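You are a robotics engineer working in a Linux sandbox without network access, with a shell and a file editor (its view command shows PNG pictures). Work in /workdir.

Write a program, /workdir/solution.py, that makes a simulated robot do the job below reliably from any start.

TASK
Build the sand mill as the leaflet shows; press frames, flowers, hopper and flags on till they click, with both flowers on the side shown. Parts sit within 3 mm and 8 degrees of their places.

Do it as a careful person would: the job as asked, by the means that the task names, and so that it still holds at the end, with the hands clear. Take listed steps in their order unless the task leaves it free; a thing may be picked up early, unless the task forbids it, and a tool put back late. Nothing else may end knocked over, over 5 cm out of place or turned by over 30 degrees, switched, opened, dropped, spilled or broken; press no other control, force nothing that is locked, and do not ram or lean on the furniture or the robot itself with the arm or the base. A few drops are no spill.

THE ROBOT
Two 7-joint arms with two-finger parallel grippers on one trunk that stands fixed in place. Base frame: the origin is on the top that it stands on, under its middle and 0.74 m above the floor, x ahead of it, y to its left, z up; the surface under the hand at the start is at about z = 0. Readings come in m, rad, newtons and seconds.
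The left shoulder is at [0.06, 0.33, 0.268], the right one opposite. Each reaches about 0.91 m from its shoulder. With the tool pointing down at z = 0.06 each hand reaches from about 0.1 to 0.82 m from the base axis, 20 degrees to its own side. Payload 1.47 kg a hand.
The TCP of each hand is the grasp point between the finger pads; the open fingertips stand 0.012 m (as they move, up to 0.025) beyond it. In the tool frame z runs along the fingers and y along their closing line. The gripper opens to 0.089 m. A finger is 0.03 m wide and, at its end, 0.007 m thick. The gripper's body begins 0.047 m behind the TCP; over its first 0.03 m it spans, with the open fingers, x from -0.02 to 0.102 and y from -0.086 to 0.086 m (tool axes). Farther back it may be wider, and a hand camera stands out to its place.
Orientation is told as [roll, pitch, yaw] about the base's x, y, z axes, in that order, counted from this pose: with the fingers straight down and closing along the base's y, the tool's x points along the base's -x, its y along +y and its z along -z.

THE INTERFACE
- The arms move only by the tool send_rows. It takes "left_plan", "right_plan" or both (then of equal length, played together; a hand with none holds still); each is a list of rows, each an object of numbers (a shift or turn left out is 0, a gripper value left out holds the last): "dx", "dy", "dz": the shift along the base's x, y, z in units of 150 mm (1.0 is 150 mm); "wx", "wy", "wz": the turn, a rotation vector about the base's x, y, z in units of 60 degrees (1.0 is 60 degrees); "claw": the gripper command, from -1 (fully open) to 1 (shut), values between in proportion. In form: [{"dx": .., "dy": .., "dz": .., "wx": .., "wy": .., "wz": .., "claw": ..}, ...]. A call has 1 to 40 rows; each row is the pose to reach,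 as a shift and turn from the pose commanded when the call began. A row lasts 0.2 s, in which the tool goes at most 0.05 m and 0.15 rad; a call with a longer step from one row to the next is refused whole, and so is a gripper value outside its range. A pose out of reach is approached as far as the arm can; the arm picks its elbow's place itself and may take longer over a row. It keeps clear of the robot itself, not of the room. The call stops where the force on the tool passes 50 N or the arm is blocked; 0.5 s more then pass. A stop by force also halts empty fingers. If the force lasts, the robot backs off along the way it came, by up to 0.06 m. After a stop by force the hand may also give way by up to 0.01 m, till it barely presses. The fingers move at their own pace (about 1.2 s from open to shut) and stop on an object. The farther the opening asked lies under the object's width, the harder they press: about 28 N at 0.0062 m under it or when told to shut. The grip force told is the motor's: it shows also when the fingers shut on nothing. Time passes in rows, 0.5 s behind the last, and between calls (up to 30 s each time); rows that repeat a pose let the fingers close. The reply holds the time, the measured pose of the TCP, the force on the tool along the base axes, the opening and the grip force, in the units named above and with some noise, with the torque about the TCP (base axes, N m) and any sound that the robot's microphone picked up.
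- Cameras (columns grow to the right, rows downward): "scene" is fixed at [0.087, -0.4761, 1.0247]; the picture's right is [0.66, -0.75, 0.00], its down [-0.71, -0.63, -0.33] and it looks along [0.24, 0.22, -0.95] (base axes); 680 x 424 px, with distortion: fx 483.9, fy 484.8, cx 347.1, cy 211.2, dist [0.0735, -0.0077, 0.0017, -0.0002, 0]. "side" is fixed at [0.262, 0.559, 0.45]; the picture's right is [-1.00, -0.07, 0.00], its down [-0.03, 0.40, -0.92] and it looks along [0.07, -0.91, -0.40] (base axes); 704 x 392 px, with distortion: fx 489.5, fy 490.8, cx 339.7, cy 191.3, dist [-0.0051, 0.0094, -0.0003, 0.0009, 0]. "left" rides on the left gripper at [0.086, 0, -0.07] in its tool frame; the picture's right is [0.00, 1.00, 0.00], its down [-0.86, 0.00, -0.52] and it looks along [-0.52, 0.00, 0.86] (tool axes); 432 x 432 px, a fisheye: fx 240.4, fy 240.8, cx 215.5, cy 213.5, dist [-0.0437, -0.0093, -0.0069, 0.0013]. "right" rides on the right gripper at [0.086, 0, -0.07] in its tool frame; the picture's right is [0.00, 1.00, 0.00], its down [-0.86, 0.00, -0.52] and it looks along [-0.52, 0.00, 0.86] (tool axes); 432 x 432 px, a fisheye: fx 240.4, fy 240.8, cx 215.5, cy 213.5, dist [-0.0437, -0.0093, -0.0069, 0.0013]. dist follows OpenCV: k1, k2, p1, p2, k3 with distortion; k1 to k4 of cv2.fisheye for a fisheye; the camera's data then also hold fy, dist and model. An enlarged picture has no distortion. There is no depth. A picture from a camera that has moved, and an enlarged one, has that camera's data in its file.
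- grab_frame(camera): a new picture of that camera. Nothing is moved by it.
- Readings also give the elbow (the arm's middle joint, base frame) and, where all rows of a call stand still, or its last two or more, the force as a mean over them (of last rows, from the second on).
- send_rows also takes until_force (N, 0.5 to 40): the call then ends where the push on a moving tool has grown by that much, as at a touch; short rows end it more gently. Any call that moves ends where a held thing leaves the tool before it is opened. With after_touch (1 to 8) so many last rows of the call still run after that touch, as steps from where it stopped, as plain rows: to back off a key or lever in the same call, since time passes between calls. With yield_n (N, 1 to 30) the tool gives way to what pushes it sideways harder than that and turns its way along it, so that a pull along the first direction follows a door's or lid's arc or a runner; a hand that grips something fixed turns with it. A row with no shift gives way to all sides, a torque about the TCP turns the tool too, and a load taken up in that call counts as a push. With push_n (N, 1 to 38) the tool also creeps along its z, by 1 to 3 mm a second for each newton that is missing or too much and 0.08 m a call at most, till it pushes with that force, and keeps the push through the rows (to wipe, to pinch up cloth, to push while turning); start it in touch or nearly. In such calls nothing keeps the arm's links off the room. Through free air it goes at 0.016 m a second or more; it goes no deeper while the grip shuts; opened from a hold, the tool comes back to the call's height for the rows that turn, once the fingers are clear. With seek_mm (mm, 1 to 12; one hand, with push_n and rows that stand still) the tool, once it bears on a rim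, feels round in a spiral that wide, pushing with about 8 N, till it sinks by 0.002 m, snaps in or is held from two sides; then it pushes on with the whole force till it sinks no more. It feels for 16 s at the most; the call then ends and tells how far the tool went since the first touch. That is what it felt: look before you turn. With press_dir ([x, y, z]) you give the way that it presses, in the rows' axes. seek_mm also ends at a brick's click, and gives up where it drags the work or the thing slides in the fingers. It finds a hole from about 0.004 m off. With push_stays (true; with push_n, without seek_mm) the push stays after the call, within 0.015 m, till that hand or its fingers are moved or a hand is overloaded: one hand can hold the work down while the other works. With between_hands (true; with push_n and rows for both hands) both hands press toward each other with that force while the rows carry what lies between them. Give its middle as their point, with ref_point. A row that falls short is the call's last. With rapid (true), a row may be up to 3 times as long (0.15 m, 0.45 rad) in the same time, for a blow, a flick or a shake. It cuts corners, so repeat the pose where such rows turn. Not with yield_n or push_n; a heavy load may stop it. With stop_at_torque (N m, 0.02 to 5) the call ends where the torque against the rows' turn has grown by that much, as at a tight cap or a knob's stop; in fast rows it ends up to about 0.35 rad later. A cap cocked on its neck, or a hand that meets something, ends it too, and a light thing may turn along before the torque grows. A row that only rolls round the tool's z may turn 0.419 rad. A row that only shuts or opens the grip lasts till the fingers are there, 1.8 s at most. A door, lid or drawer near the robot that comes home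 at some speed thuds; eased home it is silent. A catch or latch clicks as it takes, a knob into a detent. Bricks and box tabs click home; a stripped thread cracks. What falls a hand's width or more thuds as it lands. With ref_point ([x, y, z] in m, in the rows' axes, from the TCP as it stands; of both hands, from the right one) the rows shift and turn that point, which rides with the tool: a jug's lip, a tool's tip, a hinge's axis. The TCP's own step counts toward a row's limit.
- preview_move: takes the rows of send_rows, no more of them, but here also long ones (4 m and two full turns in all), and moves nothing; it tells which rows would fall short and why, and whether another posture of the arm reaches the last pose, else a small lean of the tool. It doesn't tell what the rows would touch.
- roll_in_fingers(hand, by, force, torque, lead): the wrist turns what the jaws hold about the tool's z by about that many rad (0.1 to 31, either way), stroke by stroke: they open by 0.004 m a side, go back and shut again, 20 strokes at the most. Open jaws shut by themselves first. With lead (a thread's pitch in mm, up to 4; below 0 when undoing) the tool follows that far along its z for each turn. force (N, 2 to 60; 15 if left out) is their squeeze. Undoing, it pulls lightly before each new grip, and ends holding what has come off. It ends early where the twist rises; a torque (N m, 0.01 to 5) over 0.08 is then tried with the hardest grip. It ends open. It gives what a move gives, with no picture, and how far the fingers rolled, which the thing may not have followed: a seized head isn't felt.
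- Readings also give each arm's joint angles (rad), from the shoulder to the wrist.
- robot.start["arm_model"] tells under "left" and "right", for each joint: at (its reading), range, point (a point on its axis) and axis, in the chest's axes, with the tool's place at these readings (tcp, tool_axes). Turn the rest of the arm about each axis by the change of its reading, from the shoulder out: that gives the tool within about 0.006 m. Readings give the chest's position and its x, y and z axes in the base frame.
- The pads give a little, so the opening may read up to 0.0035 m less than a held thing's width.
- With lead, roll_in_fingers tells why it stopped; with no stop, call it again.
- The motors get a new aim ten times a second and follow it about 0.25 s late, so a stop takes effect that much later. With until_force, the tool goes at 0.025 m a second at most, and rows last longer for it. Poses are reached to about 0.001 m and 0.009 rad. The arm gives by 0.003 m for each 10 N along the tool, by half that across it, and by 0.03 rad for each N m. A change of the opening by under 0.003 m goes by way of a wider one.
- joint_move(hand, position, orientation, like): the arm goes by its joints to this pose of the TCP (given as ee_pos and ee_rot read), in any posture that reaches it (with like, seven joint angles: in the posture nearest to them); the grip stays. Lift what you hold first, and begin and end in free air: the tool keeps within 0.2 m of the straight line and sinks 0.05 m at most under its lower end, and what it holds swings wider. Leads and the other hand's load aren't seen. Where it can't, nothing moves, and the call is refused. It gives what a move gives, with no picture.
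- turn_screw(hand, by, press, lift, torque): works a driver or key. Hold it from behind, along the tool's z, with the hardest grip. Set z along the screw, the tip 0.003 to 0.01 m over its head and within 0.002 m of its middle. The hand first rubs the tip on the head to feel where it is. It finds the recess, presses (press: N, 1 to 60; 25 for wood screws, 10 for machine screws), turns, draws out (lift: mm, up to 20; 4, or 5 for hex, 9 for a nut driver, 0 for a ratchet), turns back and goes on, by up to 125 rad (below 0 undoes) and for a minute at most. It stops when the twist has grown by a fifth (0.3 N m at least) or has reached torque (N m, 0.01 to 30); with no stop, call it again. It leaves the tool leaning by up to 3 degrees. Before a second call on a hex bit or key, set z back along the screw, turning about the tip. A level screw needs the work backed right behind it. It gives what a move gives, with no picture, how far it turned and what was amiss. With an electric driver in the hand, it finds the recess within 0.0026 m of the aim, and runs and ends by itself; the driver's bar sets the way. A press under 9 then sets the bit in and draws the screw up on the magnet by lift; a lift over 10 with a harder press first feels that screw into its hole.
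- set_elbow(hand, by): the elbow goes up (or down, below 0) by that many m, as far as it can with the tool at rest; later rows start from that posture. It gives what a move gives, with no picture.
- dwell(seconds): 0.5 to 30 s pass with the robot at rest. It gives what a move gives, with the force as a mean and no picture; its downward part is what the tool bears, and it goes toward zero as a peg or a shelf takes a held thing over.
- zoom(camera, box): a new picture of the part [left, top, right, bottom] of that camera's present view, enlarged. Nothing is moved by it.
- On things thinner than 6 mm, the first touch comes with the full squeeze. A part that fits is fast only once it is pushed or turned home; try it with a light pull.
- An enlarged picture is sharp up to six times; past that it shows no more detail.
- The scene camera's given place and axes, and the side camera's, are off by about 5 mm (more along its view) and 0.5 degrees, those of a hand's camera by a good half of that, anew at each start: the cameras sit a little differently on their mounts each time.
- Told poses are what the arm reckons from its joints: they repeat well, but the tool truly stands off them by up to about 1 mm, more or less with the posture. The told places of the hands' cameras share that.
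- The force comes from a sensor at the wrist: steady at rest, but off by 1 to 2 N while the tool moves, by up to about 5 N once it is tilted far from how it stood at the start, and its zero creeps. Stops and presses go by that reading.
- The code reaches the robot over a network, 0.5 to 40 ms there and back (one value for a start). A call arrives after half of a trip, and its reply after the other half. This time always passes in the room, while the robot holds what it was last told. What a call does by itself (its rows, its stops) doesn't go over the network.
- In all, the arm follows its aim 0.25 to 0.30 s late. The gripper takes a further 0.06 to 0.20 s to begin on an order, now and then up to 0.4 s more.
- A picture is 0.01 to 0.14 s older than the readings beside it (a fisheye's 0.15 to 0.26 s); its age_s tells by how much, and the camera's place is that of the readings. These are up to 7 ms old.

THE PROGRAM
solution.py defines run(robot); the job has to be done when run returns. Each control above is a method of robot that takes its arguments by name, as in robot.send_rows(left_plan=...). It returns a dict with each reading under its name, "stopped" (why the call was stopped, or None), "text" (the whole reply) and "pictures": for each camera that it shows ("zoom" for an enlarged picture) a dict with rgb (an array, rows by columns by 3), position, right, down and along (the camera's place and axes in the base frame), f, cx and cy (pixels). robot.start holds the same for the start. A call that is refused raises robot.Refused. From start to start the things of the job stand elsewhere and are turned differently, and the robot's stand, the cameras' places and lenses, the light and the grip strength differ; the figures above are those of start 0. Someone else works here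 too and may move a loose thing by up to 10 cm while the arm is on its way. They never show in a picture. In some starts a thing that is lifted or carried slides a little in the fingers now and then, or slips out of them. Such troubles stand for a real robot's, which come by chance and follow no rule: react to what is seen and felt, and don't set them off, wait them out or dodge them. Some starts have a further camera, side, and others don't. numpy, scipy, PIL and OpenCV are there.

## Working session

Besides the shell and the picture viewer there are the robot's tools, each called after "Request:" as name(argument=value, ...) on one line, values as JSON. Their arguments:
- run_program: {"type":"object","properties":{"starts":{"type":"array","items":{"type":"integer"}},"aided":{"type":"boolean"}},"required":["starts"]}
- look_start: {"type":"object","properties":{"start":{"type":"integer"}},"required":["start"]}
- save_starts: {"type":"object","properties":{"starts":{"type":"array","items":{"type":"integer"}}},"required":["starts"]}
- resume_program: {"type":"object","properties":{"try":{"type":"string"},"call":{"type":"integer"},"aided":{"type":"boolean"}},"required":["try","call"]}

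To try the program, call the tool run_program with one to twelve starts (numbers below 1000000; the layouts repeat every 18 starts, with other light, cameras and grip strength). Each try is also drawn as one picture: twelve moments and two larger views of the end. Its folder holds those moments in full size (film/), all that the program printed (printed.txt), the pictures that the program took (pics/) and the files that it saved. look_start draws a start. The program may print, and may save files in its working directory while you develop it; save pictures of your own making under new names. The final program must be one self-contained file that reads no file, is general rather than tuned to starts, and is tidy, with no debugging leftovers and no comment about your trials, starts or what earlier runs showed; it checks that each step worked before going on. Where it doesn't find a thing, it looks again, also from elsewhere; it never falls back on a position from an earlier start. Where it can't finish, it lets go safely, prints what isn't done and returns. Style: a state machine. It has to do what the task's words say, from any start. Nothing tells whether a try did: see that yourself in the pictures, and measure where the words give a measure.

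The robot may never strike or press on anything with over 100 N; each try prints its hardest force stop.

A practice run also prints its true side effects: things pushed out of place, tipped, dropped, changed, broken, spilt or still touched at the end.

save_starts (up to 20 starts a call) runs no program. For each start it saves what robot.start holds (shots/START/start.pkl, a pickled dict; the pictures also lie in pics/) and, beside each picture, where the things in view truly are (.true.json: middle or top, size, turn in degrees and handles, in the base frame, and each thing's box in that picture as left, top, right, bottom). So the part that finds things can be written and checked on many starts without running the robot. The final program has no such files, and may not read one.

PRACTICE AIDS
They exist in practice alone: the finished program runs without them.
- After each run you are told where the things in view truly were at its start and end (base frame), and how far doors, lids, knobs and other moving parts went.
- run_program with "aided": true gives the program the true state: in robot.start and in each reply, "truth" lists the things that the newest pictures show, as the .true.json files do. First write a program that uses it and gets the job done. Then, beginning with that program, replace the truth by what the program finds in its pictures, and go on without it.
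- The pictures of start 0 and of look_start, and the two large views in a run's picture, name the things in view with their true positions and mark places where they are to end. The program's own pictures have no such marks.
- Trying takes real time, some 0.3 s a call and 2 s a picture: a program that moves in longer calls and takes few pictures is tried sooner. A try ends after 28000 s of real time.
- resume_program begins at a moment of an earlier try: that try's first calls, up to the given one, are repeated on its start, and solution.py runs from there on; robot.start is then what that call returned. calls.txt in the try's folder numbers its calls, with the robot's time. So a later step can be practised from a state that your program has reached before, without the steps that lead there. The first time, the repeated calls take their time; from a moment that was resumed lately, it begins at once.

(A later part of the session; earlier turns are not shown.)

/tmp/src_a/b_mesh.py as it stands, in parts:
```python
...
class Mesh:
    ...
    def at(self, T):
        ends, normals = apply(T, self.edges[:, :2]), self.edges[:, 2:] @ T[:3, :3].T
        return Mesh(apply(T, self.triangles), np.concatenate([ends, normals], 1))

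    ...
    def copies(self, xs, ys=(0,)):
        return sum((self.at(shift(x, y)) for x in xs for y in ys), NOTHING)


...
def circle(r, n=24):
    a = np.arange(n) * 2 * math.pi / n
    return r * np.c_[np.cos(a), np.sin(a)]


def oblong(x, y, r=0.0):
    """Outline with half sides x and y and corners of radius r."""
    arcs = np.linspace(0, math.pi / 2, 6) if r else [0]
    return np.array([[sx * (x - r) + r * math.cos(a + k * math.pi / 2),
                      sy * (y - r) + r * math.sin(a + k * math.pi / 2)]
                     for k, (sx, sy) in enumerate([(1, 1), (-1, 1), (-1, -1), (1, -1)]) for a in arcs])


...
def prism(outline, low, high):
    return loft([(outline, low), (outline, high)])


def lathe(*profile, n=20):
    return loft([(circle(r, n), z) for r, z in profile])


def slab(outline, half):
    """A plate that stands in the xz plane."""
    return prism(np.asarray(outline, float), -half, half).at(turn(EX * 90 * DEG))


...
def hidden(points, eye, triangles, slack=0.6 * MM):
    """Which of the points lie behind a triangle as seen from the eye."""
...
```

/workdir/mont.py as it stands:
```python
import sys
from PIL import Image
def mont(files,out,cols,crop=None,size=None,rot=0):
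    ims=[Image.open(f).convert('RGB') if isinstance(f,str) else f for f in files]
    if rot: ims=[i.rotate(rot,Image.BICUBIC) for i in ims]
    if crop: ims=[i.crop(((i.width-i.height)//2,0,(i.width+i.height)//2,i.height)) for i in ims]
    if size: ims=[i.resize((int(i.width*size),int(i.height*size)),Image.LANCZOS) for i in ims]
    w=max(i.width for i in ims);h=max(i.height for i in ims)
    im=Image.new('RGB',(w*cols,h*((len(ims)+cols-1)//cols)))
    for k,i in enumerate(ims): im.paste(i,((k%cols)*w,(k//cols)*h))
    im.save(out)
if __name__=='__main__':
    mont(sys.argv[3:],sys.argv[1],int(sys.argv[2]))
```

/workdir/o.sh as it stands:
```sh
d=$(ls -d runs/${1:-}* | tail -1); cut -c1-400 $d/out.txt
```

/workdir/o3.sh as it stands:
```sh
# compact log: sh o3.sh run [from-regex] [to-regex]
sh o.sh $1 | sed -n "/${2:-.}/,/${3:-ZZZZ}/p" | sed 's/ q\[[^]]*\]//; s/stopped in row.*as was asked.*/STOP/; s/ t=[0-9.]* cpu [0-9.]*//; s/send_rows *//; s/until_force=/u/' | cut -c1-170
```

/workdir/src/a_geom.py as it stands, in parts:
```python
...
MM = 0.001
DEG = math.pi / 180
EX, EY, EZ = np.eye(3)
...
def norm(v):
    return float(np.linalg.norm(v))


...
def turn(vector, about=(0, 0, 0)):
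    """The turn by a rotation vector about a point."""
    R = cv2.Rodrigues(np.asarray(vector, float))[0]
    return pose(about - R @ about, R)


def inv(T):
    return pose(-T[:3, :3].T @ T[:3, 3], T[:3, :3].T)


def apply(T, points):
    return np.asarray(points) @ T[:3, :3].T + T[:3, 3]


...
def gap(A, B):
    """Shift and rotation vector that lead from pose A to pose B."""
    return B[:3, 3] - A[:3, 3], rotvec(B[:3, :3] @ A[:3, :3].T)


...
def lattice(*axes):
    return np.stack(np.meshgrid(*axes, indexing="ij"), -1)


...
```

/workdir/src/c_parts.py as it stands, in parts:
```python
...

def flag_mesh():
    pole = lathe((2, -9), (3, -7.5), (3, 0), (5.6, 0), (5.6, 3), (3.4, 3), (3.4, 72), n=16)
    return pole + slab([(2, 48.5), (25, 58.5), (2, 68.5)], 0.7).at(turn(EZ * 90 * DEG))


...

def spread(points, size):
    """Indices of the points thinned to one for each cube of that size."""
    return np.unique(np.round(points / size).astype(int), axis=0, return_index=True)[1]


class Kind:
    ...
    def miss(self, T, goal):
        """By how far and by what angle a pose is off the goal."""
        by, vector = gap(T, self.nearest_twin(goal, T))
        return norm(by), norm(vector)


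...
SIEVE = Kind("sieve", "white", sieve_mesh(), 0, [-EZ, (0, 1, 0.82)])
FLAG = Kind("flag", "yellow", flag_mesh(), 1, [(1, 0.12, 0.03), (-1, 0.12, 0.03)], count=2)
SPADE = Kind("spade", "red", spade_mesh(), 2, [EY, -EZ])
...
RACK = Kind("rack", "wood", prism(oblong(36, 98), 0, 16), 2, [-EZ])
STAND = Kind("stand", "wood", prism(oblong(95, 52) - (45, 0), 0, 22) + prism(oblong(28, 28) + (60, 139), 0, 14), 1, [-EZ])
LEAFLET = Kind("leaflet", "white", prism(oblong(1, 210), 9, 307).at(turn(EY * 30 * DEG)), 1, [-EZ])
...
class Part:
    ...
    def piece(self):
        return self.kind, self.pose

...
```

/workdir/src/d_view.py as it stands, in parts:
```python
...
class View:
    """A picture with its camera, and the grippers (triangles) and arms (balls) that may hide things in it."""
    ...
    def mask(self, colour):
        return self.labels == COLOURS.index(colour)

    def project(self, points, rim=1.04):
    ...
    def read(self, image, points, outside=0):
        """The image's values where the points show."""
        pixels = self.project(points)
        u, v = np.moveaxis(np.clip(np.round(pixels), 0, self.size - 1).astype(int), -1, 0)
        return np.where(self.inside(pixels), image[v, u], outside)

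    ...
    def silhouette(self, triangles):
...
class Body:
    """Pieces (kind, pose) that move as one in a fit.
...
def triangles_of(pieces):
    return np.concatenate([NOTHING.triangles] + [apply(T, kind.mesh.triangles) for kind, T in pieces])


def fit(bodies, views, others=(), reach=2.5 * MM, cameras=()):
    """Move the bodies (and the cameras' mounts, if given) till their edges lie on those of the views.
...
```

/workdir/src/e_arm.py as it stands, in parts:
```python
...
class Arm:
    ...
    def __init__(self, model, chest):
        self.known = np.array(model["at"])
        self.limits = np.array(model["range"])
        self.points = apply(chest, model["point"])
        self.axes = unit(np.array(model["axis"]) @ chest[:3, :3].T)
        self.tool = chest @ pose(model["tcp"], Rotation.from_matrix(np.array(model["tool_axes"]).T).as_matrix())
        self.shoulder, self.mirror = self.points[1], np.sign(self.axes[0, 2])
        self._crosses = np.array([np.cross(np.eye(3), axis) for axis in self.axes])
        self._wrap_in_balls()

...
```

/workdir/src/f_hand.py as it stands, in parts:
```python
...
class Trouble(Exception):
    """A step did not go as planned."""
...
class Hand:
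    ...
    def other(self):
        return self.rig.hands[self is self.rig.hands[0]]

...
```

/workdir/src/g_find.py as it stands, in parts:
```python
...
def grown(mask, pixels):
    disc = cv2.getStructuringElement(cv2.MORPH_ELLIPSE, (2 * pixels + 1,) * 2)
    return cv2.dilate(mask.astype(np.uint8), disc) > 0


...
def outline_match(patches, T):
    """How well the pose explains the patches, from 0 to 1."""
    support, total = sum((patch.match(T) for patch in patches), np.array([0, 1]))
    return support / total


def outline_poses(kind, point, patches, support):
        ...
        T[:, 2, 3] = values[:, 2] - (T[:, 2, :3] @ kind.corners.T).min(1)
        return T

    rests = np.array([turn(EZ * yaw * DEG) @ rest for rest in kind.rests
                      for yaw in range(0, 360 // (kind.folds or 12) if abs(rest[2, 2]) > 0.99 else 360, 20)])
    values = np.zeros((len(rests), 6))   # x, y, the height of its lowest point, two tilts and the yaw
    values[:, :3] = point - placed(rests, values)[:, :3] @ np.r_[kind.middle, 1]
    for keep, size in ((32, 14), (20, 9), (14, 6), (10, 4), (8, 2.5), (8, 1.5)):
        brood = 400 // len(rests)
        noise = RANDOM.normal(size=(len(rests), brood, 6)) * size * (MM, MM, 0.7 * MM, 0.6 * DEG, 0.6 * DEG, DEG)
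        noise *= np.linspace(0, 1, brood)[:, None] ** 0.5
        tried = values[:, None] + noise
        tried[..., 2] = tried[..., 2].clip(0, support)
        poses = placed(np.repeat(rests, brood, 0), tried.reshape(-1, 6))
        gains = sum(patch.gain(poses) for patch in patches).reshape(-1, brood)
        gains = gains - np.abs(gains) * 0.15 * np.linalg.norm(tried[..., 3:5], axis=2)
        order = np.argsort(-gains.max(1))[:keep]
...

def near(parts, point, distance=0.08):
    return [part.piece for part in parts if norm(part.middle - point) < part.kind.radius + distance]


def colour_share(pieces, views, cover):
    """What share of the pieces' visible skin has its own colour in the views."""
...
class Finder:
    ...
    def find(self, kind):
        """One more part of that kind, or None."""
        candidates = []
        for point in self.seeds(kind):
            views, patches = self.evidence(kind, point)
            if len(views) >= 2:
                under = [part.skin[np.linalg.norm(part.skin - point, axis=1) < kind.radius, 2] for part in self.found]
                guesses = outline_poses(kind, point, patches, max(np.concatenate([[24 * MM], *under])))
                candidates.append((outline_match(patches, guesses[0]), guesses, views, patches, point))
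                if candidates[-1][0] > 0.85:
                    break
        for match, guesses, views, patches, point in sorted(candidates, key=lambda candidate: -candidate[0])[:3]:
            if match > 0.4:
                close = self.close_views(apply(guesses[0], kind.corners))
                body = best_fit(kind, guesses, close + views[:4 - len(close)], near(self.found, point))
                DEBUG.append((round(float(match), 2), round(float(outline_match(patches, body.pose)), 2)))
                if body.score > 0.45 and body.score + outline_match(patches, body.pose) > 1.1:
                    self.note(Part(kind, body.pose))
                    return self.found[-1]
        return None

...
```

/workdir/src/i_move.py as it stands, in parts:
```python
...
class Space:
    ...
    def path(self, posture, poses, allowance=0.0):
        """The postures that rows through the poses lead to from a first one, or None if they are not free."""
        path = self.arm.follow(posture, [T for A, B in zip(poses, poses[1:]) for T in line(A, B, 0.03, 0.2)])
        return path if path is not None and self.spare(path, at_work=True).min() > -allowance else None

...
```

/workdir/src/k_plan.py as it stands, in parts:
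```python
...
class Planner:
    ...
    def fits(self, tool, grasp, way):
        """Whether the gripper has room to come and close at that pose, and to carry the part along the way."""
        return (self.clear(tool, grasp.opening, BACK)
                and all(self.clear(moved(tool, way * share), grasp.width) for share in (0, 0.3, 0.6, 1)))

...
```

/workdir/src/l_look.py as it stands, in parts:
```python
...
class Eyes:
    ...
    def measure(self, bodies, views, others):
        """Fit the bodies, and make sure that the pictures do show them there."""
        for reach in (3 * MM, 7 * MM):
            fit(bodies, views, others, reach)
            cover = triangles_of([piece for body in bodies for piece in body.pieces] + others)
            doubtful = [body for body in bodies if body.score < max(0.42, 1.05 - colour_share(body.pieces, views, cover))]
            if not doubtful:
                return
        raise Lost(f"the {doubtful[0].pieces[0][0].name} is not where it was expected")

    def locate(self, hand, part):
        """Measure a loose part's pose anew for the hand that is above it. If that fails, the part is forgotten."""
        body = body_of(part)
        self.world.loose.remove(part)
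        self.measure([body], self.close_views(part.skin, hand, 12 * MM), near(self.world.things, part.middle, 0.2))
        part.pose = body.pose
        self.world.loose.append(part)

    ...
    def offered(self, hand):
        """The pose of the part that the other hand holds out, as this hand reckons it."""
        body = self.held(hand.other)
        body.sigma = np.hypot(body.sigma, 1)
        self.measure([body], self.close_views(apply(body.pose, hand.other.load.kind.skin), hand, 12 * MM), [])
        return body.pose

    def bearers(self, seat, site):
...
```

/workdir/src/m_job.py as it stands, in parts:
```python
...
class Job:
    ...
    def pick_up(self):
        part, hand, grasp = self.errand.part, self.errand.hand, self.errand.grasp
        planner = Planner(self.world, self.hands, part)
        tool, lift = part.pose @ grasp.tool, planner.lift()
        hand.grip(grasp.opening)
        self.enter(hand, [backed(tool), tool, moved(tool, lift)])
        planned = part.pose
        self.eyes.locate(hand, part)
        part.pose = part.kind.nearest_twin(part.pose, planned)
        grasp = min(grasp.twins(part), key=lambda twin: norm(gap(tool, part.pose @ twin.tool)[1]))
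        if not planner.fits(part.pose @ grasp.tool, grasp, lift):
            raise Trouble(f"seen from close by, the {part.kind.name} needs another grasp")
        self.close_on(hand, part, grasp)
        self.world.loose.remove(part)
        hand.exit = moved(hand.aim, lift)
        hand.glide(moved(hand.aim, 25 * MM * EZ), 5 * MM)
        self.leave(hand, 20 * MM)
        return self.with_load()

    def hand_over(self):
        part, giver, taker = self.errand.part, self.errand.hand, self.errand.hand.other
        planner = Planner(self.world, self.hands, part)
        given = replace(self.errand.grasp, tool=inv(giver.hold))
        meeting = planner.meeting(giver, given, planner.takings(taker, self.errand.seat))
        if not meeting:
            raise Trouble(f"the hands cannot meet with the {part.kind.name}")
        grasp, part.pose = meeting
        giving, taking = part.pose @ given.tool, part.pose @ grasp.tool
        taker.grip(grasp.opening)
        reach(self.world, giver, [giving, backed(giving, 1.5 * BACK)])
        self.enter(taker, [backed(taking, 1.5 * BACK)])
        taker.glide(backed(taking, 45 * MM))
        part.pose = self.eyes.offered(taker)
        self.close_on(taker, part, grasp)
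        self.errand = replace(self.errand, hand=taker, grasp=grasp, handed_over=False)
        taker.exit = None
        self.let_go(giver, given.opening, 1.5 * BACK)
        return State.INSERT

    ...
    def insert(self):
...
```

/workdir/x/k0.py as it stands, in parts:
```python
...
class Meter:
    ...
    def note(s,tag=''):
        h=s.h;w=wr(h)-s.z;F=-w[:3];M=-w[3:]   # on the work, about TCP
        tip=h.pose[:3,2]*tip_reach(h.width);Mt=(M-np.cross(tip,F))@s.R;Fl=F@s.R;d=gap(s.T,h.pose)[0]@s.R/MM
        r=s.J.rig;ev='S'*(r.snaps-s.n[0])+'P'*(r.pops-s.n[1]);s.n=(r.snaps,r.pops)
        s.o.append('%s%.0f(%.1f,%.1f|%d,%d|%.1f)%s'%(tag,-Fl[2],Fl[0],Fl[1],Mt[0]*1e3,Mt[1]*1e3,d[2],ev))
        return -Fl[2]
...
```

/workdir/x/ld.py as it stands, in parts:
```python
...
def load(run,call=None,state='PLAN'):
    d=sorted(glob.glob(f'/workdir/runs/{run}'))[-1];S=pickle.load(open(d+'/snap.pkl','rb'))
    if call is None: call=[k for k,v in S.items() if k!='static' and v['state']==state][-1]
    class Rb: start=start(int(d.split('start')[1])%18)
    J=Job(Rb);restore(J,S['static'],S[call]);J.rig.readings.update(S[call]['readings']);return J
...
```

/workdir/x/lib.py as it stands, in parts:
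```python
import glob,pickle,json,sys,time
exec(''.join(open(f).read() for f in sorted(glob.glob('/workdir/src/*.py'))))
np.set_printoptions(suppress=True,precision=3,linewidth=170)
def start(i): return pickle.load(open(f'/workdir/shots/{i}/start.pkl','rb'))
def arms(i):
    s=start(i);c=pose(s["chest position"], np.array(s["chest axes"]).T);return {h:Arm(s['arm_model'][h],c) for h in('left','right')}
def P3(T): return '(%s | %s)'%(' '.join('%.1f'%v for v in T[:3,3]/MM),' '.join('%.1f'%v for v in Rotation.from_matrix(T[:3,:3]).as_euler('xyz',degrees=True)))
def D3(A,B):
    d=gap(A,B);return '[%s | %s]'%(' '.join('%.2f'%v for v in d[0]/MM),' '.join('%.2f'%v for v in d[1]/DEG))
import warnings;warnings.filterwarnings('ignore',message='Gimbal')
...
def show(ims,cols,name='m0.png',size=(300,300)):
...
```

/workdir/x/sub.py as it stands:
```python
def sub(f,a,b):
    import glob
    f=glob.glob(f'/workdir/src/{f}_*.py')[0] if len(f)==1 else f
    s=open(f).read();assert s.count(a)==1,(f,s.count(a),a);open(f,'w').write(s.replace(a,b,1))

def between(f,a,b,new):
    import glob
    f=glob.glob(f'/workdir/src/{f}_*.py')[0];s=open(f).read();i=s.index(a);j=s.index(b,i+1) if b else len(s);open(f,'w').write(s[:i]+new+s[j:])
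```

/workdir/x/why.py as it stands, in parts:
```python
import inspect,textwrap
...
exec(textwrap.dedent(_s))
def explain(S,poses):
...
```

```bash
cd /workdir && sh o3.sh 037_start0 '== 373 PICK' '== 4[67]. INS' | grep -v "^   #.*\(joint_move\|grab\)" | cut -c1-150;  sh o3.sh 037_start16 '== 439 PICK' '== 59. INS' | grep  "PICK_UP\|FIND\|fit.. \(flower\|rake\)" | cut -c1-150; sh o3.sh 037_start16 '== 733 PICK' '== 765' | cut -c1-140
```

```text
== 373 PICK_UP clicks 3 flower right seat 10  (327.3 -595.1 21.8 | 0.1 0.8 -84.0) lean 20 cost 5.3
   #374 right (384.2 -359.6 102.4 | -42.4 41.3 -118.8) F[-0.6, -0.8, 1.8] w52.0/0
  fit40 flower s 0.41 c 0.53 n 432 v2 (327.0 -595.2 21.7 | 0.1 0.2 -83.9) moved [-0.3 0.0 -0.3 | 0.2 -0.1 0.1]
!! PICK_UP: the flower is not where it was expected
== 379 RECOVER clicks 3
   #380 right (304.0 -613.0 107.5 | 0.6 -20.5 35.6) F[0.3, 0.4, 0.3] w52.0/0
== 380 SURVEY clicks 3
  FIND flower (327.0 -595.2 21.7 | -0.3 0.0 35.9) [[(0, 0.76, 875), (179, 0.71, 796), (0, 0.76, 875)], (0.86, 0.83)]
  FIND rake None [[(100, 0.19, 39), (87, 0.25, 65), (90, 0.1, 77)], (0.57, 0.49), [(0, 0.63, 787), (2, 0.54, 800), (92, 0.12, 234)], (0.43, 0.46)]
  FIND orange wheel None []
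== 413 PLAN clicks 3
== 413 PICK_UP clicks 3 flower right seat 10  (327.0 -595.2 21.7 | -0.3 0.0 35.9) lean 20 cost 4.8
   #414 right (248.6 -530.4 372.6 | 0.4 13.2 0.3) F[-0.8, -0.6, 0.1] w52.0/0
  fit41 flower s 0.78 c 0.99 n 359 v2 (326.4 -594.0 22.0 | -0.2 0.0 36.0) moved [-0.6 1.2 -0.0 | -0.2 -0.1 0.1]
   #419 right (343.8 -581.2 89.2 | 0.4 -20.2 -144.3) F[-0.7, -0.2, 0.2] w52.0/0
   #420 u4 right (334.2 -588.8 54.5 | 0.3 -20.2 -144.3) F[-0.9, 0.0, 0.9] w52.0/0 STOP
!! PICK_UP: the fingers met something on their way to the flower
== 420 RECOVER clicks 3
   #421 right (350.3 -577.5 108.0 | 0.5 -20.1 -144.3) F[-0.7, -0.2, 0.0] w52.0/0
== 421 PLAN clicks 3
== 421 PICK_UP clicks 3 flower right seat 10  (326.4 -594.0 22.0 | -0.2 0.0 36.0) lean 19 cost 6.1
   #422 right (350.0 -577.8 107.8 | 0.4 -20.2 -144.3) F[-0.8, -0.2, 0.1] w52.0/0
  fit42 flower s 0.09 c 0.25 n 432 v2 (321.7 -592.9 21.6 | -0.1 -0.5 34.0) moved [-4.7 1.1 -0.4 | 0.2 -0.5 -2.0]
!! PICK_UP: the flower is not where it was expected
== 427 RECOVER clicks 3
   #428 right (303.0 -610.7 108.2 | -0.2 -19.9 36.0) F[0.0, 0.4, 0.2] w52.0/0
== 428 SURVEY clicks 3
  FIND flower (295.8 -584.3 21.9 | -0.0 -0.2 -87.9) [[(0, 0.75, 870), (0, 0.75, 870), (0, 0.75, 870)], (0.83, 0.8)]
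  FIND rake (389.6 -627.9 3.9 | 0.0 -0.1 89.7) [[(0, 0.57, 1133), (2, 0.4, 1052), (0, 0.57, 1133)], (0.76, 0.61)]
== 456 PLAN clicks 3
== 456 PICK_UP clicks 3 flower right seat 10  (295.8 -584.3 21.9 | -0.0 -0.2 -87.9) lean 19 cost 4.8
   #457 right (277.4 -467.6 372.3 | -0.1 13.1 -50.2) F[-0.6, -0.6, 0.3] w52.0/0
  fit43 flower s 0.82 c 0.98 n 213 v1 (295.5 -583.7 21.8 | 0.1 0.1 -87.7) moved [-0.2 0.5 -0.2 | 0.1 -0.1 0.3]
   #461 right (276.5 -595.4 89.5 | -0.1 -20.0 32.1) F[0.3, 0.3, 0.2] w52.0/0
   #462 u4 right (288.3 -588.7 52.9 | -0.1 -20.0 32.2) F[0.1, 0.0, 0.7] w52.0/0 STOP
   #463 right (288.2 -588.5 53.0 | -0.1 -20.0 32.2) F[0.1, 0.5, 0.8] w36.3/28
   #464 right (287.8 -588.5 78.0 | -0.1 -20.0 32.2) F[0.0, 0.5, 0.2] w36.3/28
   #465 right (287.7 -588.1 97.5 | -0.1 -19.9 32.2) F[0.1, 0.6, 0.1] w36.3/28
== 465 INSERT clicks 3
== 439 PICK_UP clicks 3 flower right seat None  (324.7 -412.7 21.8 | -0.4 -0.2 34.5) lean 0 cost 0.4
  fit40 flower s 0.46 c 0.53 n 444 v2 (325.3 -411.9 21.9 | 0.6 0.1 34.5) moved [0.7 0.8 -0.1 | 0.5 0.4 -0.1]
!! PICK_UP: the flower is not where it was expected
  FIND flower (324.8 -412.4 21.8 | -0.3 -0.1 34.5) [[(0, 0.76, 873), (17, 0.56, 875), (0, 0.76, 873)], (0.82, 0.81)]
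  FIND flag (330.0 -305.5 6.6 | -120.7 86.6 -103.5) [[(91, 0.75, 697), (91, 0.59, 707), (88, 0.51, 667)], (0.85, 0.9)]
  FIND orange wheel None [[(132, 0.37, 208), (131, 0.27, 278), (136, 0.39, 176)], (0.62, 0.59)]
== 478 PICK_UP clicks 3 flower right seat None  (324.8 -412.4 21.8 | -0.3 -0.1 34.5) lean 0 cost 0.4
  fit41 flower s 0.81 c 0.92 n 426 v2 (325.4 -412.0 22.0 | 0.2 -0.0 34.4) moved [0.7 0.4 0.0 | 0.1 0.1 -0.1]
  fit42 flower s 0.85 c 0.99 n 215 v2 (179.0 -96.4 0.0 | 0.0 0.0 124.4) moved [-1.1 1.2 0.0 | -0.0 0.0 0.1]
== 497 PICK_UP clicks 3 flower right seat 10  (179.0 -96.4 0.0 | 0.0 0.0 124.4) lean 20 cost 4.8
  fit43 flower s 0.81 c 0.93 n 357 v2 (179.0 -95.9 -0.0 | 0.0 0.0 124.4) moved [-0.1 0.5 -0.0 | -0.0 -0.0 0.0]
  fit44 flower s 0.72 c 0.80 n 308 v2 (317.4 -124.6 137.3 | -90.1 -30.0 179.5) moved [-0.8 1.0 -1.5 | -0.1 0.2 -0.3]
  fit45 flower s 0.72 c 0.76 n 308 v2 (318.2 -112.5 139.4 | -89.8 -29.9 -179.2) moved [-0.2 -0.3 0.3 | -0.1 -0.1 -0.1]
  fit47 flower s 0.76 c 0.97 n 213 v2 (318.2 -100.4 140.0 | -90.0 -29.7 -178.8) moved [0.3 -0.1 1.4 | 0.0 -0.3 1.3]
== 541 PICK_UP clicks 4 rake right seat 11  (389.8 -427.2 3.8 | -0.1 -0.2 89.9) lean 14 cost 1.5
  fit48 rake s 0.59 c 0.40 n 512 v2 (388.6 -425.8 3.9 | 0.1 -0.3 90.0) moved [-1.1 1.5 -0.1 | 0.3 0.1 0.1]
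!! PICK_UP: the rake is not where it was expected
  FIND rake (390.7 -427.2 4.0 | -2.5 -0.5 98.5) [[(0, 0.49, 741), (2, 0.49, 750), (1, 0.31, 769)], (0.65, 0.67)]
== 580 PICK_UP clicks 4 rake right seat 11  (390.7 -427.2 4.0 | -2.5 -0.5 98.5) lean 14 cost 1.5
  fit49 rake s 0.60 c 0.78 n 248 v1 (389.3 -426.0 3.9 | -0.8 -0.2 93.2) moved [0.4 1.8 -0.1 | 0.3 -0.8 -5.2]
  fit50 rake s 0.52 c 0.85 n 119 v2 (358.2 -123.7 42.8 | -0.1 -0.5 -89.6) moved [0.6 0.9 0.2 | -0.4 -0.1 0.3]
  fit51 rake s 0.56 c 0.75 n 118 v2 (359.6 -124.5 31.9 | -0.5 -0.3 -92.5) moved [-0.1 0.9 -0.5 | -0.2 0.5 -2.4]
  fit52 rake s 0.62 c 0.94 n 300 v2 (359.0 -124.6 4.7 | -0.5 0.7 -88.3) moved [1.1 -0.3 -0.3 | 0.7 0.5 1.8]
== 608 PICK_UP clicks 4 spade right seat 12  (390.3 -361.6 3.5 | -0.1 -0.2 90.9) lean 24 cost 2.3
== 640 PICK_UP clicks 4 hopper left seat 13  (457.9 -172.1 -0.0 | 0.0 0.0 5.9) lean 0 cost 0.0
== 675 PICK_UP clicks 5 flag left seat 14 HO (330.0 -305.5 6.6 | -120.7 86.6 -103.5) lean 1 cost 0.8
== 733 PICK_UP clicks 6 flag right seat 15 HO (271.8 -249.1 5.2 | -100.5 -79.5 -1.3) lean 1 cost 1.5
== 733 PICK_UP clicks 6 flag right seat 15 HO (271.8 -249.1 5.2 | -100.5 -79.5 -1.3) lean 1 cost 1.5
   #734 right (319.2 -105.0 315.6 | -0.2 -0.5 -177.1) F[0.1, 0.8, 0.6] w20.8/0
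   #735 joint_move  right (344.1 -140.9 269.6 | -6.3 -7.6 115.2) F[0.1, 0.9, 0.7] w20.8/0 dq 0.00
   #736 joint_move  right (277.7 -220.9 85.6 | 0.1 2.1 78.2) F[0.0, 0.6, 0.6] w20.8/0 dq 0.00
  fit67 flag s 0.71 c 0.95 n 149 v2 (272.5 -249.8 5.0 | -99.1 -78.6 -2.6) moved [0.6 -0.7 -0.2 | 0.3 0.9 0.1]
   #740 right (278.1 -222.7 65.3 | 0.0 1.8 78.3) F[0.3, 0.7, 0.6] w20.8/0
   #741 u4 right (278.0 -223.0 26.0 | -0.1 1.7 78.3) F[0.4, 0.9, 0.8] w20.8/0
   #742 right (277.8 -223.1 25.7 | -0.1 1.7 78.3) F[0.1, 0.7, 0.7] w6.4/28
   #743 right (277.7 -223.4 50.6 | -0.1 1.7 78.3) F[-0.4, 0.6, 0.3] w6.4/28
   #744 right (277.3 -223.6 73.0 | -0.1 1.7 78.3) F[0.2, 0.7, 0.7] w6.4/27
== 744 HAND_OVER clicks 6
   #745 left (293.0 34.3 251.3 | 40.2 0.1 179.8) F[-0.2, -0.1, -0.1] w18.8/0
   #746 joint_move  left (285.6 123.4 286.3 | -0.1 -18.9 -79.7) F[0.4, -0.2, 0.0] w18.8/0 dq 0.04
   #747 joint_move  right (440.4 -160.8 235.9 | -13.9 0.7 123.5) F[0.2, 1.0, 0.5] w6.4/28 dq 0.02
   #748 joint_move  right (370.7 41.9 312.9 | -21.7 -44.0 115.4) F[0.2, 0.8, 0.7] w6.4/28 dq 0.04
   #749 joint_move  left (328.5 148.6 394.8 | 45.6 7.5 -162.0) F[0.0, -0.3, -0.4] w18.8/0 dq 0.00
   #750 left (343.3 119.3 364.0 | 45.6 7.5 -162.0) F[0.3, -0.7, -0.1] w18.8/0
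  fit68 flag s 0.72 c 0.86 n 158 v2 (380.3 39.0 281.3 | 10.4 -45.7 -78.7) moved [0.3 -1.2 0.6 | -0.4 0.1 0.4]
   #754 left (343.7 114.9 360.8 | 46.1 7.3 -161.4) F[-0.2, -0.2, -0.2] w18.8/0
   #755 u4 left (352.8 96.7 342.4 | 46.1 7.3 -161.4) F[0.1, -0.1, 0.8] w18.8/0 STOP
!! HAND_OVER: the fingers met something on their way to the flag
== 755 RECOVER clicks 6
   #756 left (329.0 148.1 394.4 | 45.7 7.5 -161.8) F[0.2, -0.6, 0.2] w18.8/0
== 756 HAND_OVER clicks 6
   #757 left (329.0 147.9 394.4 | 45.7 7.4 -161.8) F[0.1, -0.4, -0.1] w18.8/0
   #758 joint_move  right (317.5 162.2 234.7 | -5.3 -47.9 109.2) F[0.0, 0.4, 0.9] w6.4/27 dq 0.15
   #759 joint_move  left (284.2 266.0 323.1 | 42.1 -4.2 -156.2) F[0.3, -0.7, -0.1] w18.8/0 dq 0.00
   #760 left (293.8 237.1 289.3 | 42.0 -4.3 -156.3) F[-0.1, -0.5, 0.0] w18.8/0
  fit69 flag s 0.69 c 0.92 n 172 v2 (320.6 159.3 200.7 | -4.9 -42.1 -63.0) moved [0.4 -0.8 0.2 | 0.1 -0.3 -0.0]
   #764 left (294.3 233.2 286.9 | 42.3 -3.9 -156.3) F[0.4, -0.4, 0.1] w18.8/0
   #765 u4 left (301.1 215.3 265.8 | 42.3 -3.9 -156.3) F[0.0, -0.1, 0.8] w19.2/0 STOP
!! HAND_OVER: the fingers met something on their way to the flag
== 765 RECOVER clicks 6
```

```bash
cd /workdir && python3 mont.py m0.png 2 runs/037_start0/fit04[012].jpg runs/037_start16/fit068.jpg runs/037_start16/fit069.jpg $(ls runs/037_start8/fit0$(grep -B3 "orange wheel is not" runs/037_start8/out.txt | grep -o "fit[0-9]*" | head -1 | cut -c4-).jpg); python3 -c "
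import cv2;a=cv2.imread('m0.png');cv2.imwrite('m0.png',cv2.resize(a,None,fx=.7,fy=.7,interpolation=cv2.INTER_AREA))"; grep -B2 "orange wheel is not" runs/037_start8/out.txt | cut -c1-140; grep -E "#420|#755|#765" runs/037_start0/out.txt runs/037_start16/out.txt | grep stopped| sed 's/.*stopped in/stopped in/' | cut -c1-250; grep "FIND rake" runs/037_start16/out.txt | head -2 | cut -c1-400
```

```text
  fit45 flower s 0.76 c 0.98 n 214 v2 (317.7 -128.6 138.9 | 17.4 89.7 -72.3) moved [-0.4 0.5 0.3 | -0.3 -0.1 0.2]
  fit45 orange wheel s 0.24 c 0.40 n 4 v2 (317.7 -90.4 138.6 | -90.0 6.8 -179.8) moved [-0.4 0.6 -0.0 | -0.0 -0.0 0.1]
!! INSPECT: the orange wheel is not where it was expected
stopped in row 14 (right hand): the force on the tool changed by as much as was asked; the commanded pose now lies on the row's line, as far along as the tool got
stopped in row 12 (left hand): the force on the tool changed by as much as was asked; the commanded pose now lies on the row's line, as far along as the tool got
stopped in row 12 (left hand): the force on the tool changed by as much as was asked; the commanded pose now lies on the row's line, as far along as the tool got
  FIND rake None [[(4, 0.49, 1079), (0, 0.41, 1090), (76, 0.18, 730)], (0.58, 0.46)]
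  FIND rake (389.8 -427.2 3.8 | -0.1 -0.2 89.9) [[(0, 0.56, 1114), (2, 0.4, 1076), (0, 0.56, 1115)], (0.58, 0.58)]
```

View /workdir/m0.png

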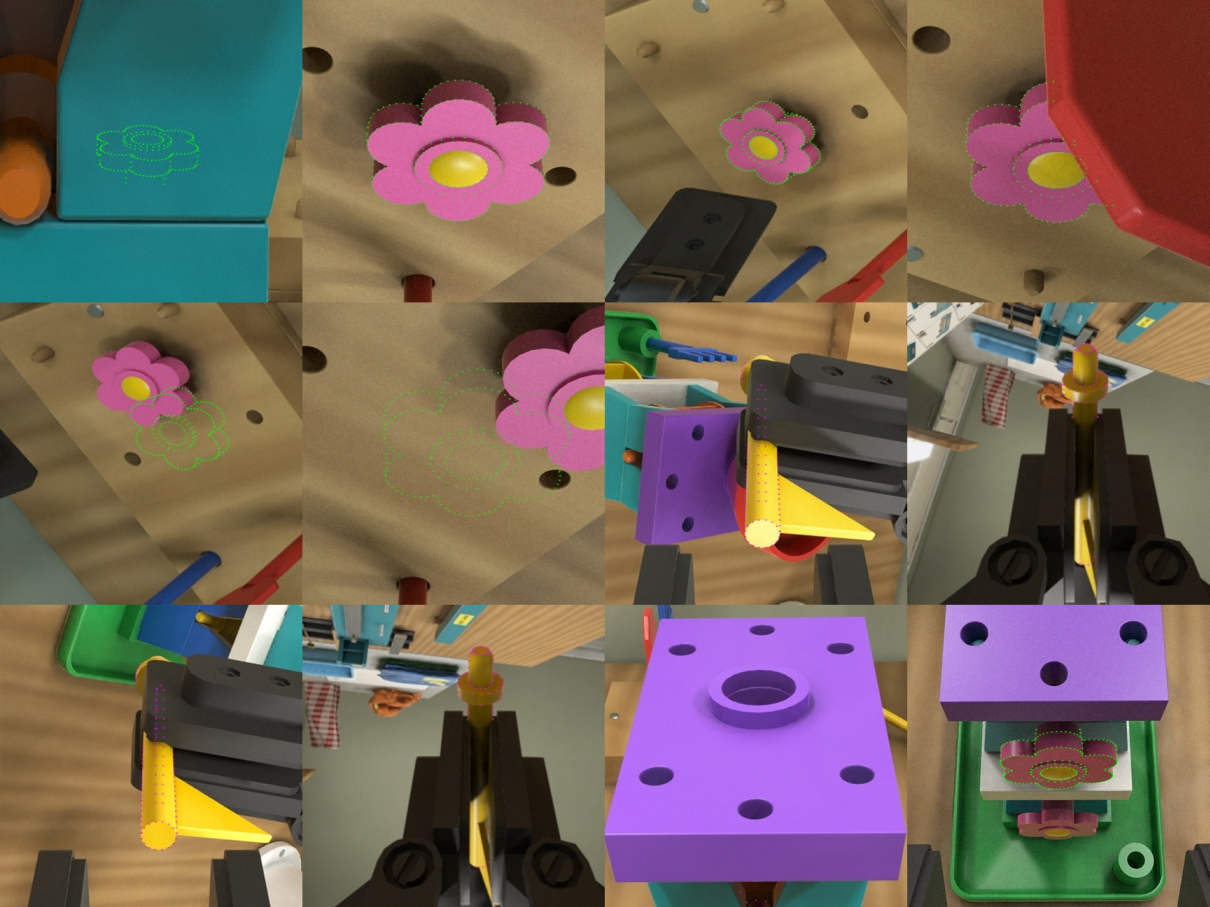

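```bash
cd /workdir && cat > x/t19.py <<'E'
exec(open('x/ld.py').read())
ims=[]
for run,call in(('037_start0',58),('037_start8',57)):
    J=load(run,call);st=J.world.fixtures[2].pose;H={h.name:h for h in J.hands}
    V=[View(p,H[n].camera) for n,p,t,b in pickle.load(open(f'runs/{run}/sv.pkl','rb')) if p.get('model')=='fisheye']
    G=apply(st,lattice(np.arange(-.15,.06,.0005),np.arange(-.07,.07,.0005),[.024])[:,:,0])
    for v in sorted(V,key=lambda v:norm(v.eye-apply(st,[-.05,0,0])))[:2]:
        ims.append(cv2.remap(v.rgb,v.project(G).astype(np.float32),None,cv2.INTER_CUBIC))
a=np.concatenate(ims,1)[...,::-1];b=cv2.imread('runs/037_start16/fit067.jpg');b=np.pad(b,((0,0),(0,a.shape[1]-b.shape[1]),(0,0)))
cv2.imwrite('m0.png',np.r_[a,b])
E
OMP_NUM_THREADS=1 python3 x/t19.py; for r in runs/03[67]*; do awk '/PICK_UP clicks/{p=$6" "$7} /until_force=4/&&/stopped in/{print FILENAME,$1,p}' $r/out.txt; done
```

```text
runs/036_start0/out.txt #315 roof right
runs/036_start0/out.txt #351 roof right
runs/036_start0/out.txt #385 roof right
runs/036_start0/out.txt #420 roof right
runs/036_start0/out.txt #458 roof right
runs/036_start0/out.txt #494 roof right
runs/037_start0/out.txt #420 flower right
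runs/037_start0/out.txt #462 flower right
runs/037_start16/out.txt #755 flag right
runs/037_start16/out.txt #765 flag right
runs/037_start16/out.txt #775 flag right
```

View /workdir/m0.png

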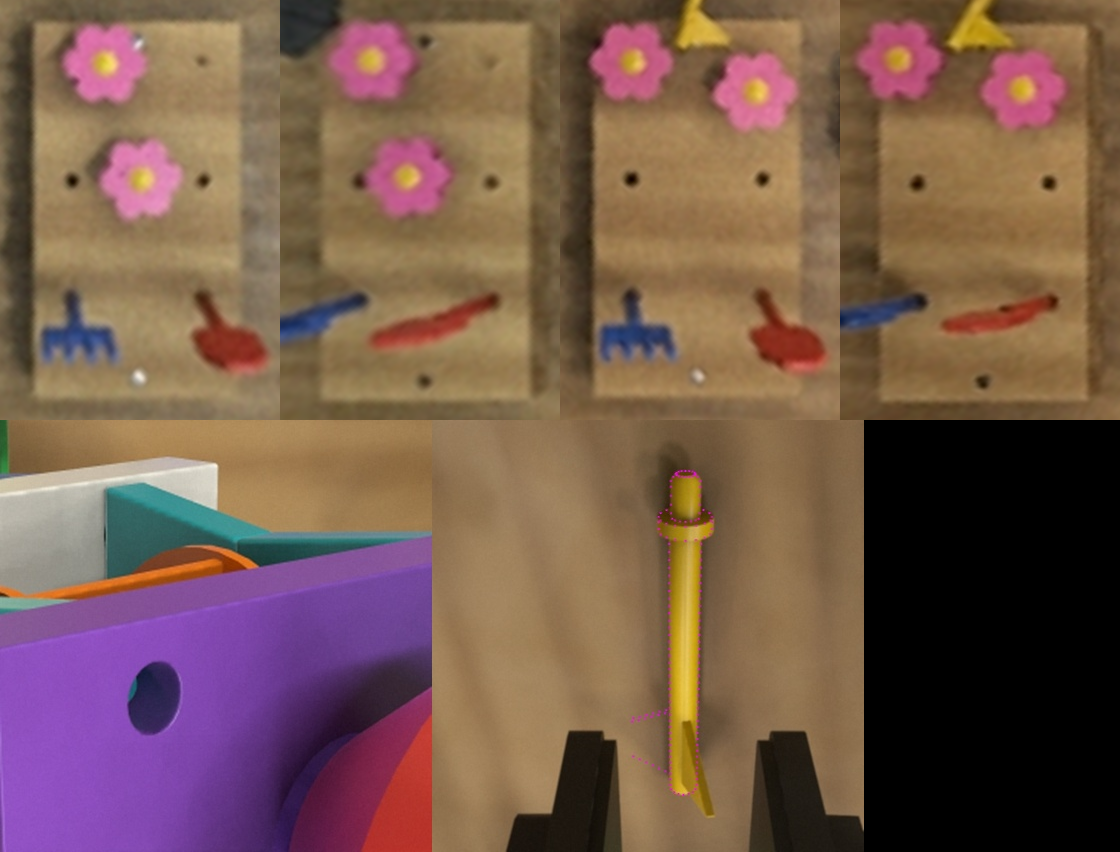

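```bash
cd /workdir
python3 - <<'E'
import sys;sys.path.insert(0,'x')
from sub import *
sub('c','''def flag_mesh():
    pole = lathe((2, -9), (3, -7.5), (3, 0), (5.6, 0), (5.6, 3), (3.4, 3), (3.4, 72), n=16)
    return pole + slab([(2, 48.5), (25, 58.5), (2, 68.5)], 0.7).at(turn(EZ * 90 * DEG))
''','''POLE = lathe((2, -9), (3, -7.5), (3, 0), (5.6, 0), (5.6, 3), (3.4, 3), (3.4, 72), n=16)
PENNANT = slab([(2, 48.5), (25, 58.5), (2, 68.5)], 0.7).at(turn(EZ * 90 * DEG))
''')
sub('c','flag_mesh(), 1, [(1, 0.12, 0.03), (-1, 0.12, 0.03)], count=2)','POLE + PENNANT, 1, [(1, 0.12, 0.03), (-1, 0.12, 0.03), (0.6, -1, 0.03), (-0.6, -1, 0.03)],\n            count=2)')
sub('c','''def spread(points''','''def stand_mesh():
    """The holder of the tools, with its pegs for the flowers and the block beside it."""
    pegs = prism(circle(3, 8), 22, 30).copies((-120,), (-33, 33))
    return prism(oblong(95, 52) - (45, 0), 0, 22) + pegs + prism(oblong(28, 28) + (60, 139), 0, 14)


def spread(points''')
sub('c','prism(oblong(95, 52) - (45, 0), 0, 22) + prism(oblong(28, 28) + (60, 139), 0, 14), 1, [-EZ])','stand_mesh(), 1, [-EZ])')
sub('g','brood = 400 // len(rests)','brood = max(8, 400 // len(rests))')
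sub('g','''def near(parts''','''def rolled_right(T, views, others):
    """A flag's pose, rolled about its pole to where the views show the pennant."""
    rolls = np.arange(-180, 180, 4) * DEG
    gains = np.zeros(len(rolls))
    yellow = triangles_of(piece for piece in others if piece[0].colour == "yellow")
    for view in views:
        scale = view.focal[0] * MM / norm(view.eye - T[:3, 3])
        known = grown(view.silhouette(np.r_[apply(T, POLE.triangles * MM), yellow]), math.ceil(scale))
        values = (view.mask("yellow") - 0.25) * ~(known | view.mask("dark")) / scale ** 2
        gains += [values[view.silhouette(apply(T @ turn(EZ * roll), PENNANT.triangles * MM)) > 0].sum() for roll in rolls]
    T = T @ turn(EZ * rolls[np.argmax(gains - 10 * np.abs(rolls).clip(0, 1))])
    body = Body([(FLAG, T)], (0.2, 0.2, 0.5, 0.2, 0.2, 10), T)
    fit([body], views, others, 2 * MM)
    return body.pose


def near(parts''')
sub('g','''                if body.score > 0.45 and body.score + outline_match(patches, body.pose) > 1.1:
                    self.note(Part(kind, body.pose))
                    return self.found[-1]
''','''                part = Part(kind, rolled_right(body.pose, close + views, near(self.found, point)) if kind is FLAG else body.pose)
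                allowance = 0.1 * part.in_holder
                if body.score > 0.45 - allowance and body.score + outline_match(patches, part.pose) > 1.1 - 2 * allowance:
                    self.note(part)
                    return part
''')
sub('l','''            fit(bodies, views, others, reach)
            cover = triangles_of([piece for body in bodies for piece in body.pieces] + others)
            doubtful = [body for body in bodies if body.score < max(0.42, 1.05 - colour_share(body.pieces, views, cover))]
''','''            fit(bodies, views, others, reach)
            if first.pieces[0][0] is FLAG:
                first.pieces = [(FLAG, rolled_right(first.pose, views, others))]
            cover = triangles_of([piece for body in bodies for piece in body.pieces] + others)
            doubtful = [body for body in bodies if (body is first or body.points > 60)
                        and body.score < max(0.42, 1.05 - colour_share(body.pieces, views, cover))]
''')
sub('l','''        """Fit the bodies, and make sure that the pictures do show them there."""
''','''        """Fit the bodies, and make sure that the pictures do show them there. All but the first may be hidden."""
        first = bodies[0]
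''')
sub('l','near(self.world.things, part.middle, 0.2))\n        part.pose','[other.piece for other in self.world.things])\n        part.pose')
sub('l','''hand, 12 * MM), [])
        return body.pose''','''hand, 12 * MM), [])
        hand.other.hold = inv(hand.other.pose) @ body.pose
        return body.pose''')
sub('m','''        part.pose = self.eyes.offered(taker)
''','''        part.pose = self.eyes.offered(taker)
        if norm(gap(taking, part.pose @ grasp.tool)[1]) > 15 * DEG:
            raise Trouble(f"the {part.kind.name} has turned in the fingers")
''')
sub('m','''        if not planner.fits(part.pose @ grasp.tool, grasp, lift):''','''        if part.kind.miss(part.pose, planned)[1] > 25 * DEG or not planner.fits(part.pose @ grasp.tool, grasp, lift):''')
sub('e','''        self.limits = np.array(model["range"])
''','''        self.limits = np.array(model["range"])
        self.limits[:2] = self.limits[:2].clip([[-2.1], [-1.45]], 2.1)   # beyond these the arm folds over its own shoulder
''')
E
cat x/k0.py; cat x/k3.py | head -50; ls x/*.py | tr '\n' ' '
```

```text
# shared experiment helpers
def wr(h): return np.r_[h.force,h.reading('moment')]
class Meter:
    def __init__(s,J,h,R=None):
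        s.J,s.h=J,h;J.rig.call('dwell',seconds=1.0);s.z=wr(h);s.T=h.pose;s.R=J.world.site[:3,:3];s.n=(J.rig.snaps,J.rig.pops);s.o=[]
    def note(s,tag=''):
        h=s.h;w=wr(h)-s.z;F=-w[:3];M=-w[3:]   # on the work, about TCP
        tip=h.pose[:3,2]*tip_reach(h.width);Mt=(M-np.cross(tip,F))@s.R;Fl=F@s.R;d=gap(s.T,h.pose)[0]@s.R/MM
        r=s.J.rig;ev='S'*(r.snaps-s.n[0])+'P'*(r.pops-s.n[1]);s.n=(r.snaps,r.pops)
        s.o.append('%s%.0f(%.1f,%.1f|%d,%d|%.1f)%s'%(tag,-Fl[2],Fl[0],Fl[1],Mt[0]*1e3,Mt[1]*1e3,d[2],ev))
        return -Fl[2]
    def end(s,name): log('>',name,'n=%d'%s.J.rig.clicks,*s.o)
def ramp(J,h,m,most,done):
    start,force,depth=h.aim,0.,0.
    for _ in range(16):
        if done() or depth>7*MM or force>.9*most: break
        load=min(1.35*force+1.2,most)
        J.rig.step({h:h.bearing(moved(start,-EZ*(depth+.4*MM)),-EZ*load)})
        force=max(0,m.note());depth=gap(start,h.pose)[0]@-EZ
def seq(h,poses,width=None,**k):
    r=h.rig.call('send_rows',**h.rows(poses,width),**k);h.aim=h.pose if r['stopped'] else poses[-1]
class Hold:
    def __init__(s,J,h):
        s.J,s.h=J,h;s.m=Meter(J,h);s.load=0.;s.f=0.;s.o=[];s.n=(J.rig.snaps,J.rig.pops)
        for _ in range(8):
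            J.rig.step({h:moved(h.aim,-EZ*.5*MM)});s.f=s.m.note()
            if s.f>1: break
        s.at=h.pose;s.load=s.level=s.f;s.ev()
    def ev(s):
        r=s.J.rig;F=-(s.h.force-s.m.z[:3])@s.m.R
        e=''.join(w[0].upper() for w in re.findall('snap|pop',' '.join(re.findall('heard:.*',r.readings['text']))))
        s.o.append('%.0f'%s.f+(('%s=%d(%.1f,%.1f)'%(e,r.clicks,F[0],F[1])) if e else ''))
    def to(s,level,ds=((0,0),)*2):
        h=s.h;s.load+=level-s.level+.6*(s.level-s.f);s.level=level
        seq(h,[h.bearing(moved(s.at,s.m.R[:,:2]@d*MM),-EZ*s.load) for d in ds]);s.f=s.m.note();s.ev()
    def off(s,name):
        s.h.lift_off(0);s.f=s.m.note();s.ev();log('>',name,'n=%d'%s.J.rig.clicks,*s.o)
# shared experiment helpers
def wr(h): return np.r_[h.force,h.reading('moment')]
class Meter:
    def __init__(s,J,h,R=None):
        s.J,s.h=J,h;J.rig.call('dwell',seconds=1.0);s.z=wr(h);s.T=h.pose;s.R=J.world.site[:3,:3];s.n=(J.rig.snaps,J.rig.pops);s.o=[]
    def note(s,tag=''):
        h=s.h;w=wr(h)-s.z;F=-w[:3];M=-w[3:]   # on the work, about TCP
        tip=h.pose[:3,2]*tip_reach(h.width);Mt=(M-np.cross(tip,F))@s.R;Fl=F@s.R;d=gap(s.T,h.pose)[0]@s.R/MM
        r=s.J.rig;ev='S'*(r.snaps-s.n[0])+'P'*(r.pops-s.n[1]);s.n=(r.snaps,r.pops)
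        s.o.append('%s%.0f(%.1f,%.1f|%d,%d|%.1f)%s'%(tag,-Fl[2],Fl[0],Fl[1],Mt[0]*1e3,Mt[1]*1e3,d[2],ev))
        return -Fl[2]
    def end(s,name): log('>',name,'n=%d'%s.J.rig.clicks,*s.o)
def ramp(J,h,m,most,done):
    start,force,depth=h.aim,0.,0.
    for _ in range(16):
        if done() or depth>7*MM or force>.9*most: break
        load=min(1.35*force+1.2,most)
        J.rig.step({h:h.bearing(moved(start,-EZ*(depth+.4*MM)),-EZ*load)})
        force=max(0,m.note());depth=gap(start,h.pose)[0]@-EZ
def seq(h,poses,width=None,**k):
    r=h.rig.call('send_rows',**h.rows(poses,width),**k);h.aim=h.pose if r['stopped'] else poses[-1]
class Hold:
    def __init__(s,J,h):
        s.J,s.h=J,h;s.m=Meter(J,h);s.load=0.;s.f=0.;s.o=[];s.n=(J.rig.snaps,J.rig.pops)
        for _ in range(8):
            J.rig.step({h:moved(h.aim,-EZ*.5*MM)});s.f=s.m.note()
            if s.f>1: break
        s.at=h.pose;s.load=s.level=s.f;s.ev()
    def ev(s):
        r=s.J.rig;F=-(s.h.force-s.m.z[:3])@s.m.R
        e=''.join(w[0].upper() for w in re.findall('snap|pop',' '.join(re.findall('heard:.*',r.readings['text']))))
        s.o.append('%.0f'%s.f+(('%s=%d(%.1f,%.1f)'%(e,r.clicks,F[0],F[1])) if e else ''))
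    def to(s,level,ds=((0,0),)*2):
        h=s.h;s.load+=level-s.level+.6*(s.level-s.f);s.level=level
        seq(h,[h.bearing(moved(s.at,s.m.R[:,:2]@d*MM),-EZ*s.load) for d in ds]);s.f=s.m.note();s.ev()
    def off(s,name):
        s.h.lift_off(0);s.f=s.m.note();s.ev();log('>',name,'n=%d'%s.J.rig.clicks,*s.o)
def hook(J,st):
    W=J.world;seat=W.seats[-1]
    up=shift(z=28*MM+tip_reach(0));h,o=J.hands
    tool=W.site@pose(seat.local[:3,3])@up@turn(EZ*180*DEG)@TOOL_DOWN
    h.grip(0);path=J.enter(h,[backed(tool),tool]);h.glide(backed(tool,25*MM))
    tool=moved(tool,gap(W.seated(seat).pose,J.eyes.inspect(h,seat)[0].pose)[0])
    for n in range(8):
        h.glide(backed(tool,5*MM),5*MM);h.glide(backed(tool,1.*MM),1*MM)
        H=Hold(J,h)
        for f in (5,10)+((18,27) if J.rig.clicks>7 else ()): H.to(f)
        a=(0,.5,1.)[n%3]
        for k,f in enumerate([16,16,15,15,14,14,12,12,10,10,8,8,6.5,6.5,5,5,4,4,3,3,2.5,2]):
            w=a*min(1,f/14);d=np.array([(w,0),(0,w)][k%2]);H.to(f,[d,-d,0*d])
x/armmodel.py x/col.py x/core0.py x/dev.py x/e1.py x/e10.py x/e2.py x/e3.py x/e4.py x/e5.py x/e6.py x/e7.py x/e8.py x/e9.py x/g1.py x/g2.py x/g3.py x/g4.py x/geo.py x/k0.py x/k1.py x/k2.py x/k3.py x/ld.py x/lib.py x/man.py x/mk.py x/models0.py x/ov.py x/p1.py x/p8.py x/pl.py x/rec.py x/rv.py x/s1.py x/sub.py x/sv.py x/t10.py x/t11.py x/t12.py x/t13.py x/t14.py x/t15.py x/t16.py x/t17.py x/t18.py x/t19.py x/t4.py x/t5.py x/t6.py x/t7.py x/t8.py x/t9.py x/tr.py x/vis0.py x/why.py 
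```

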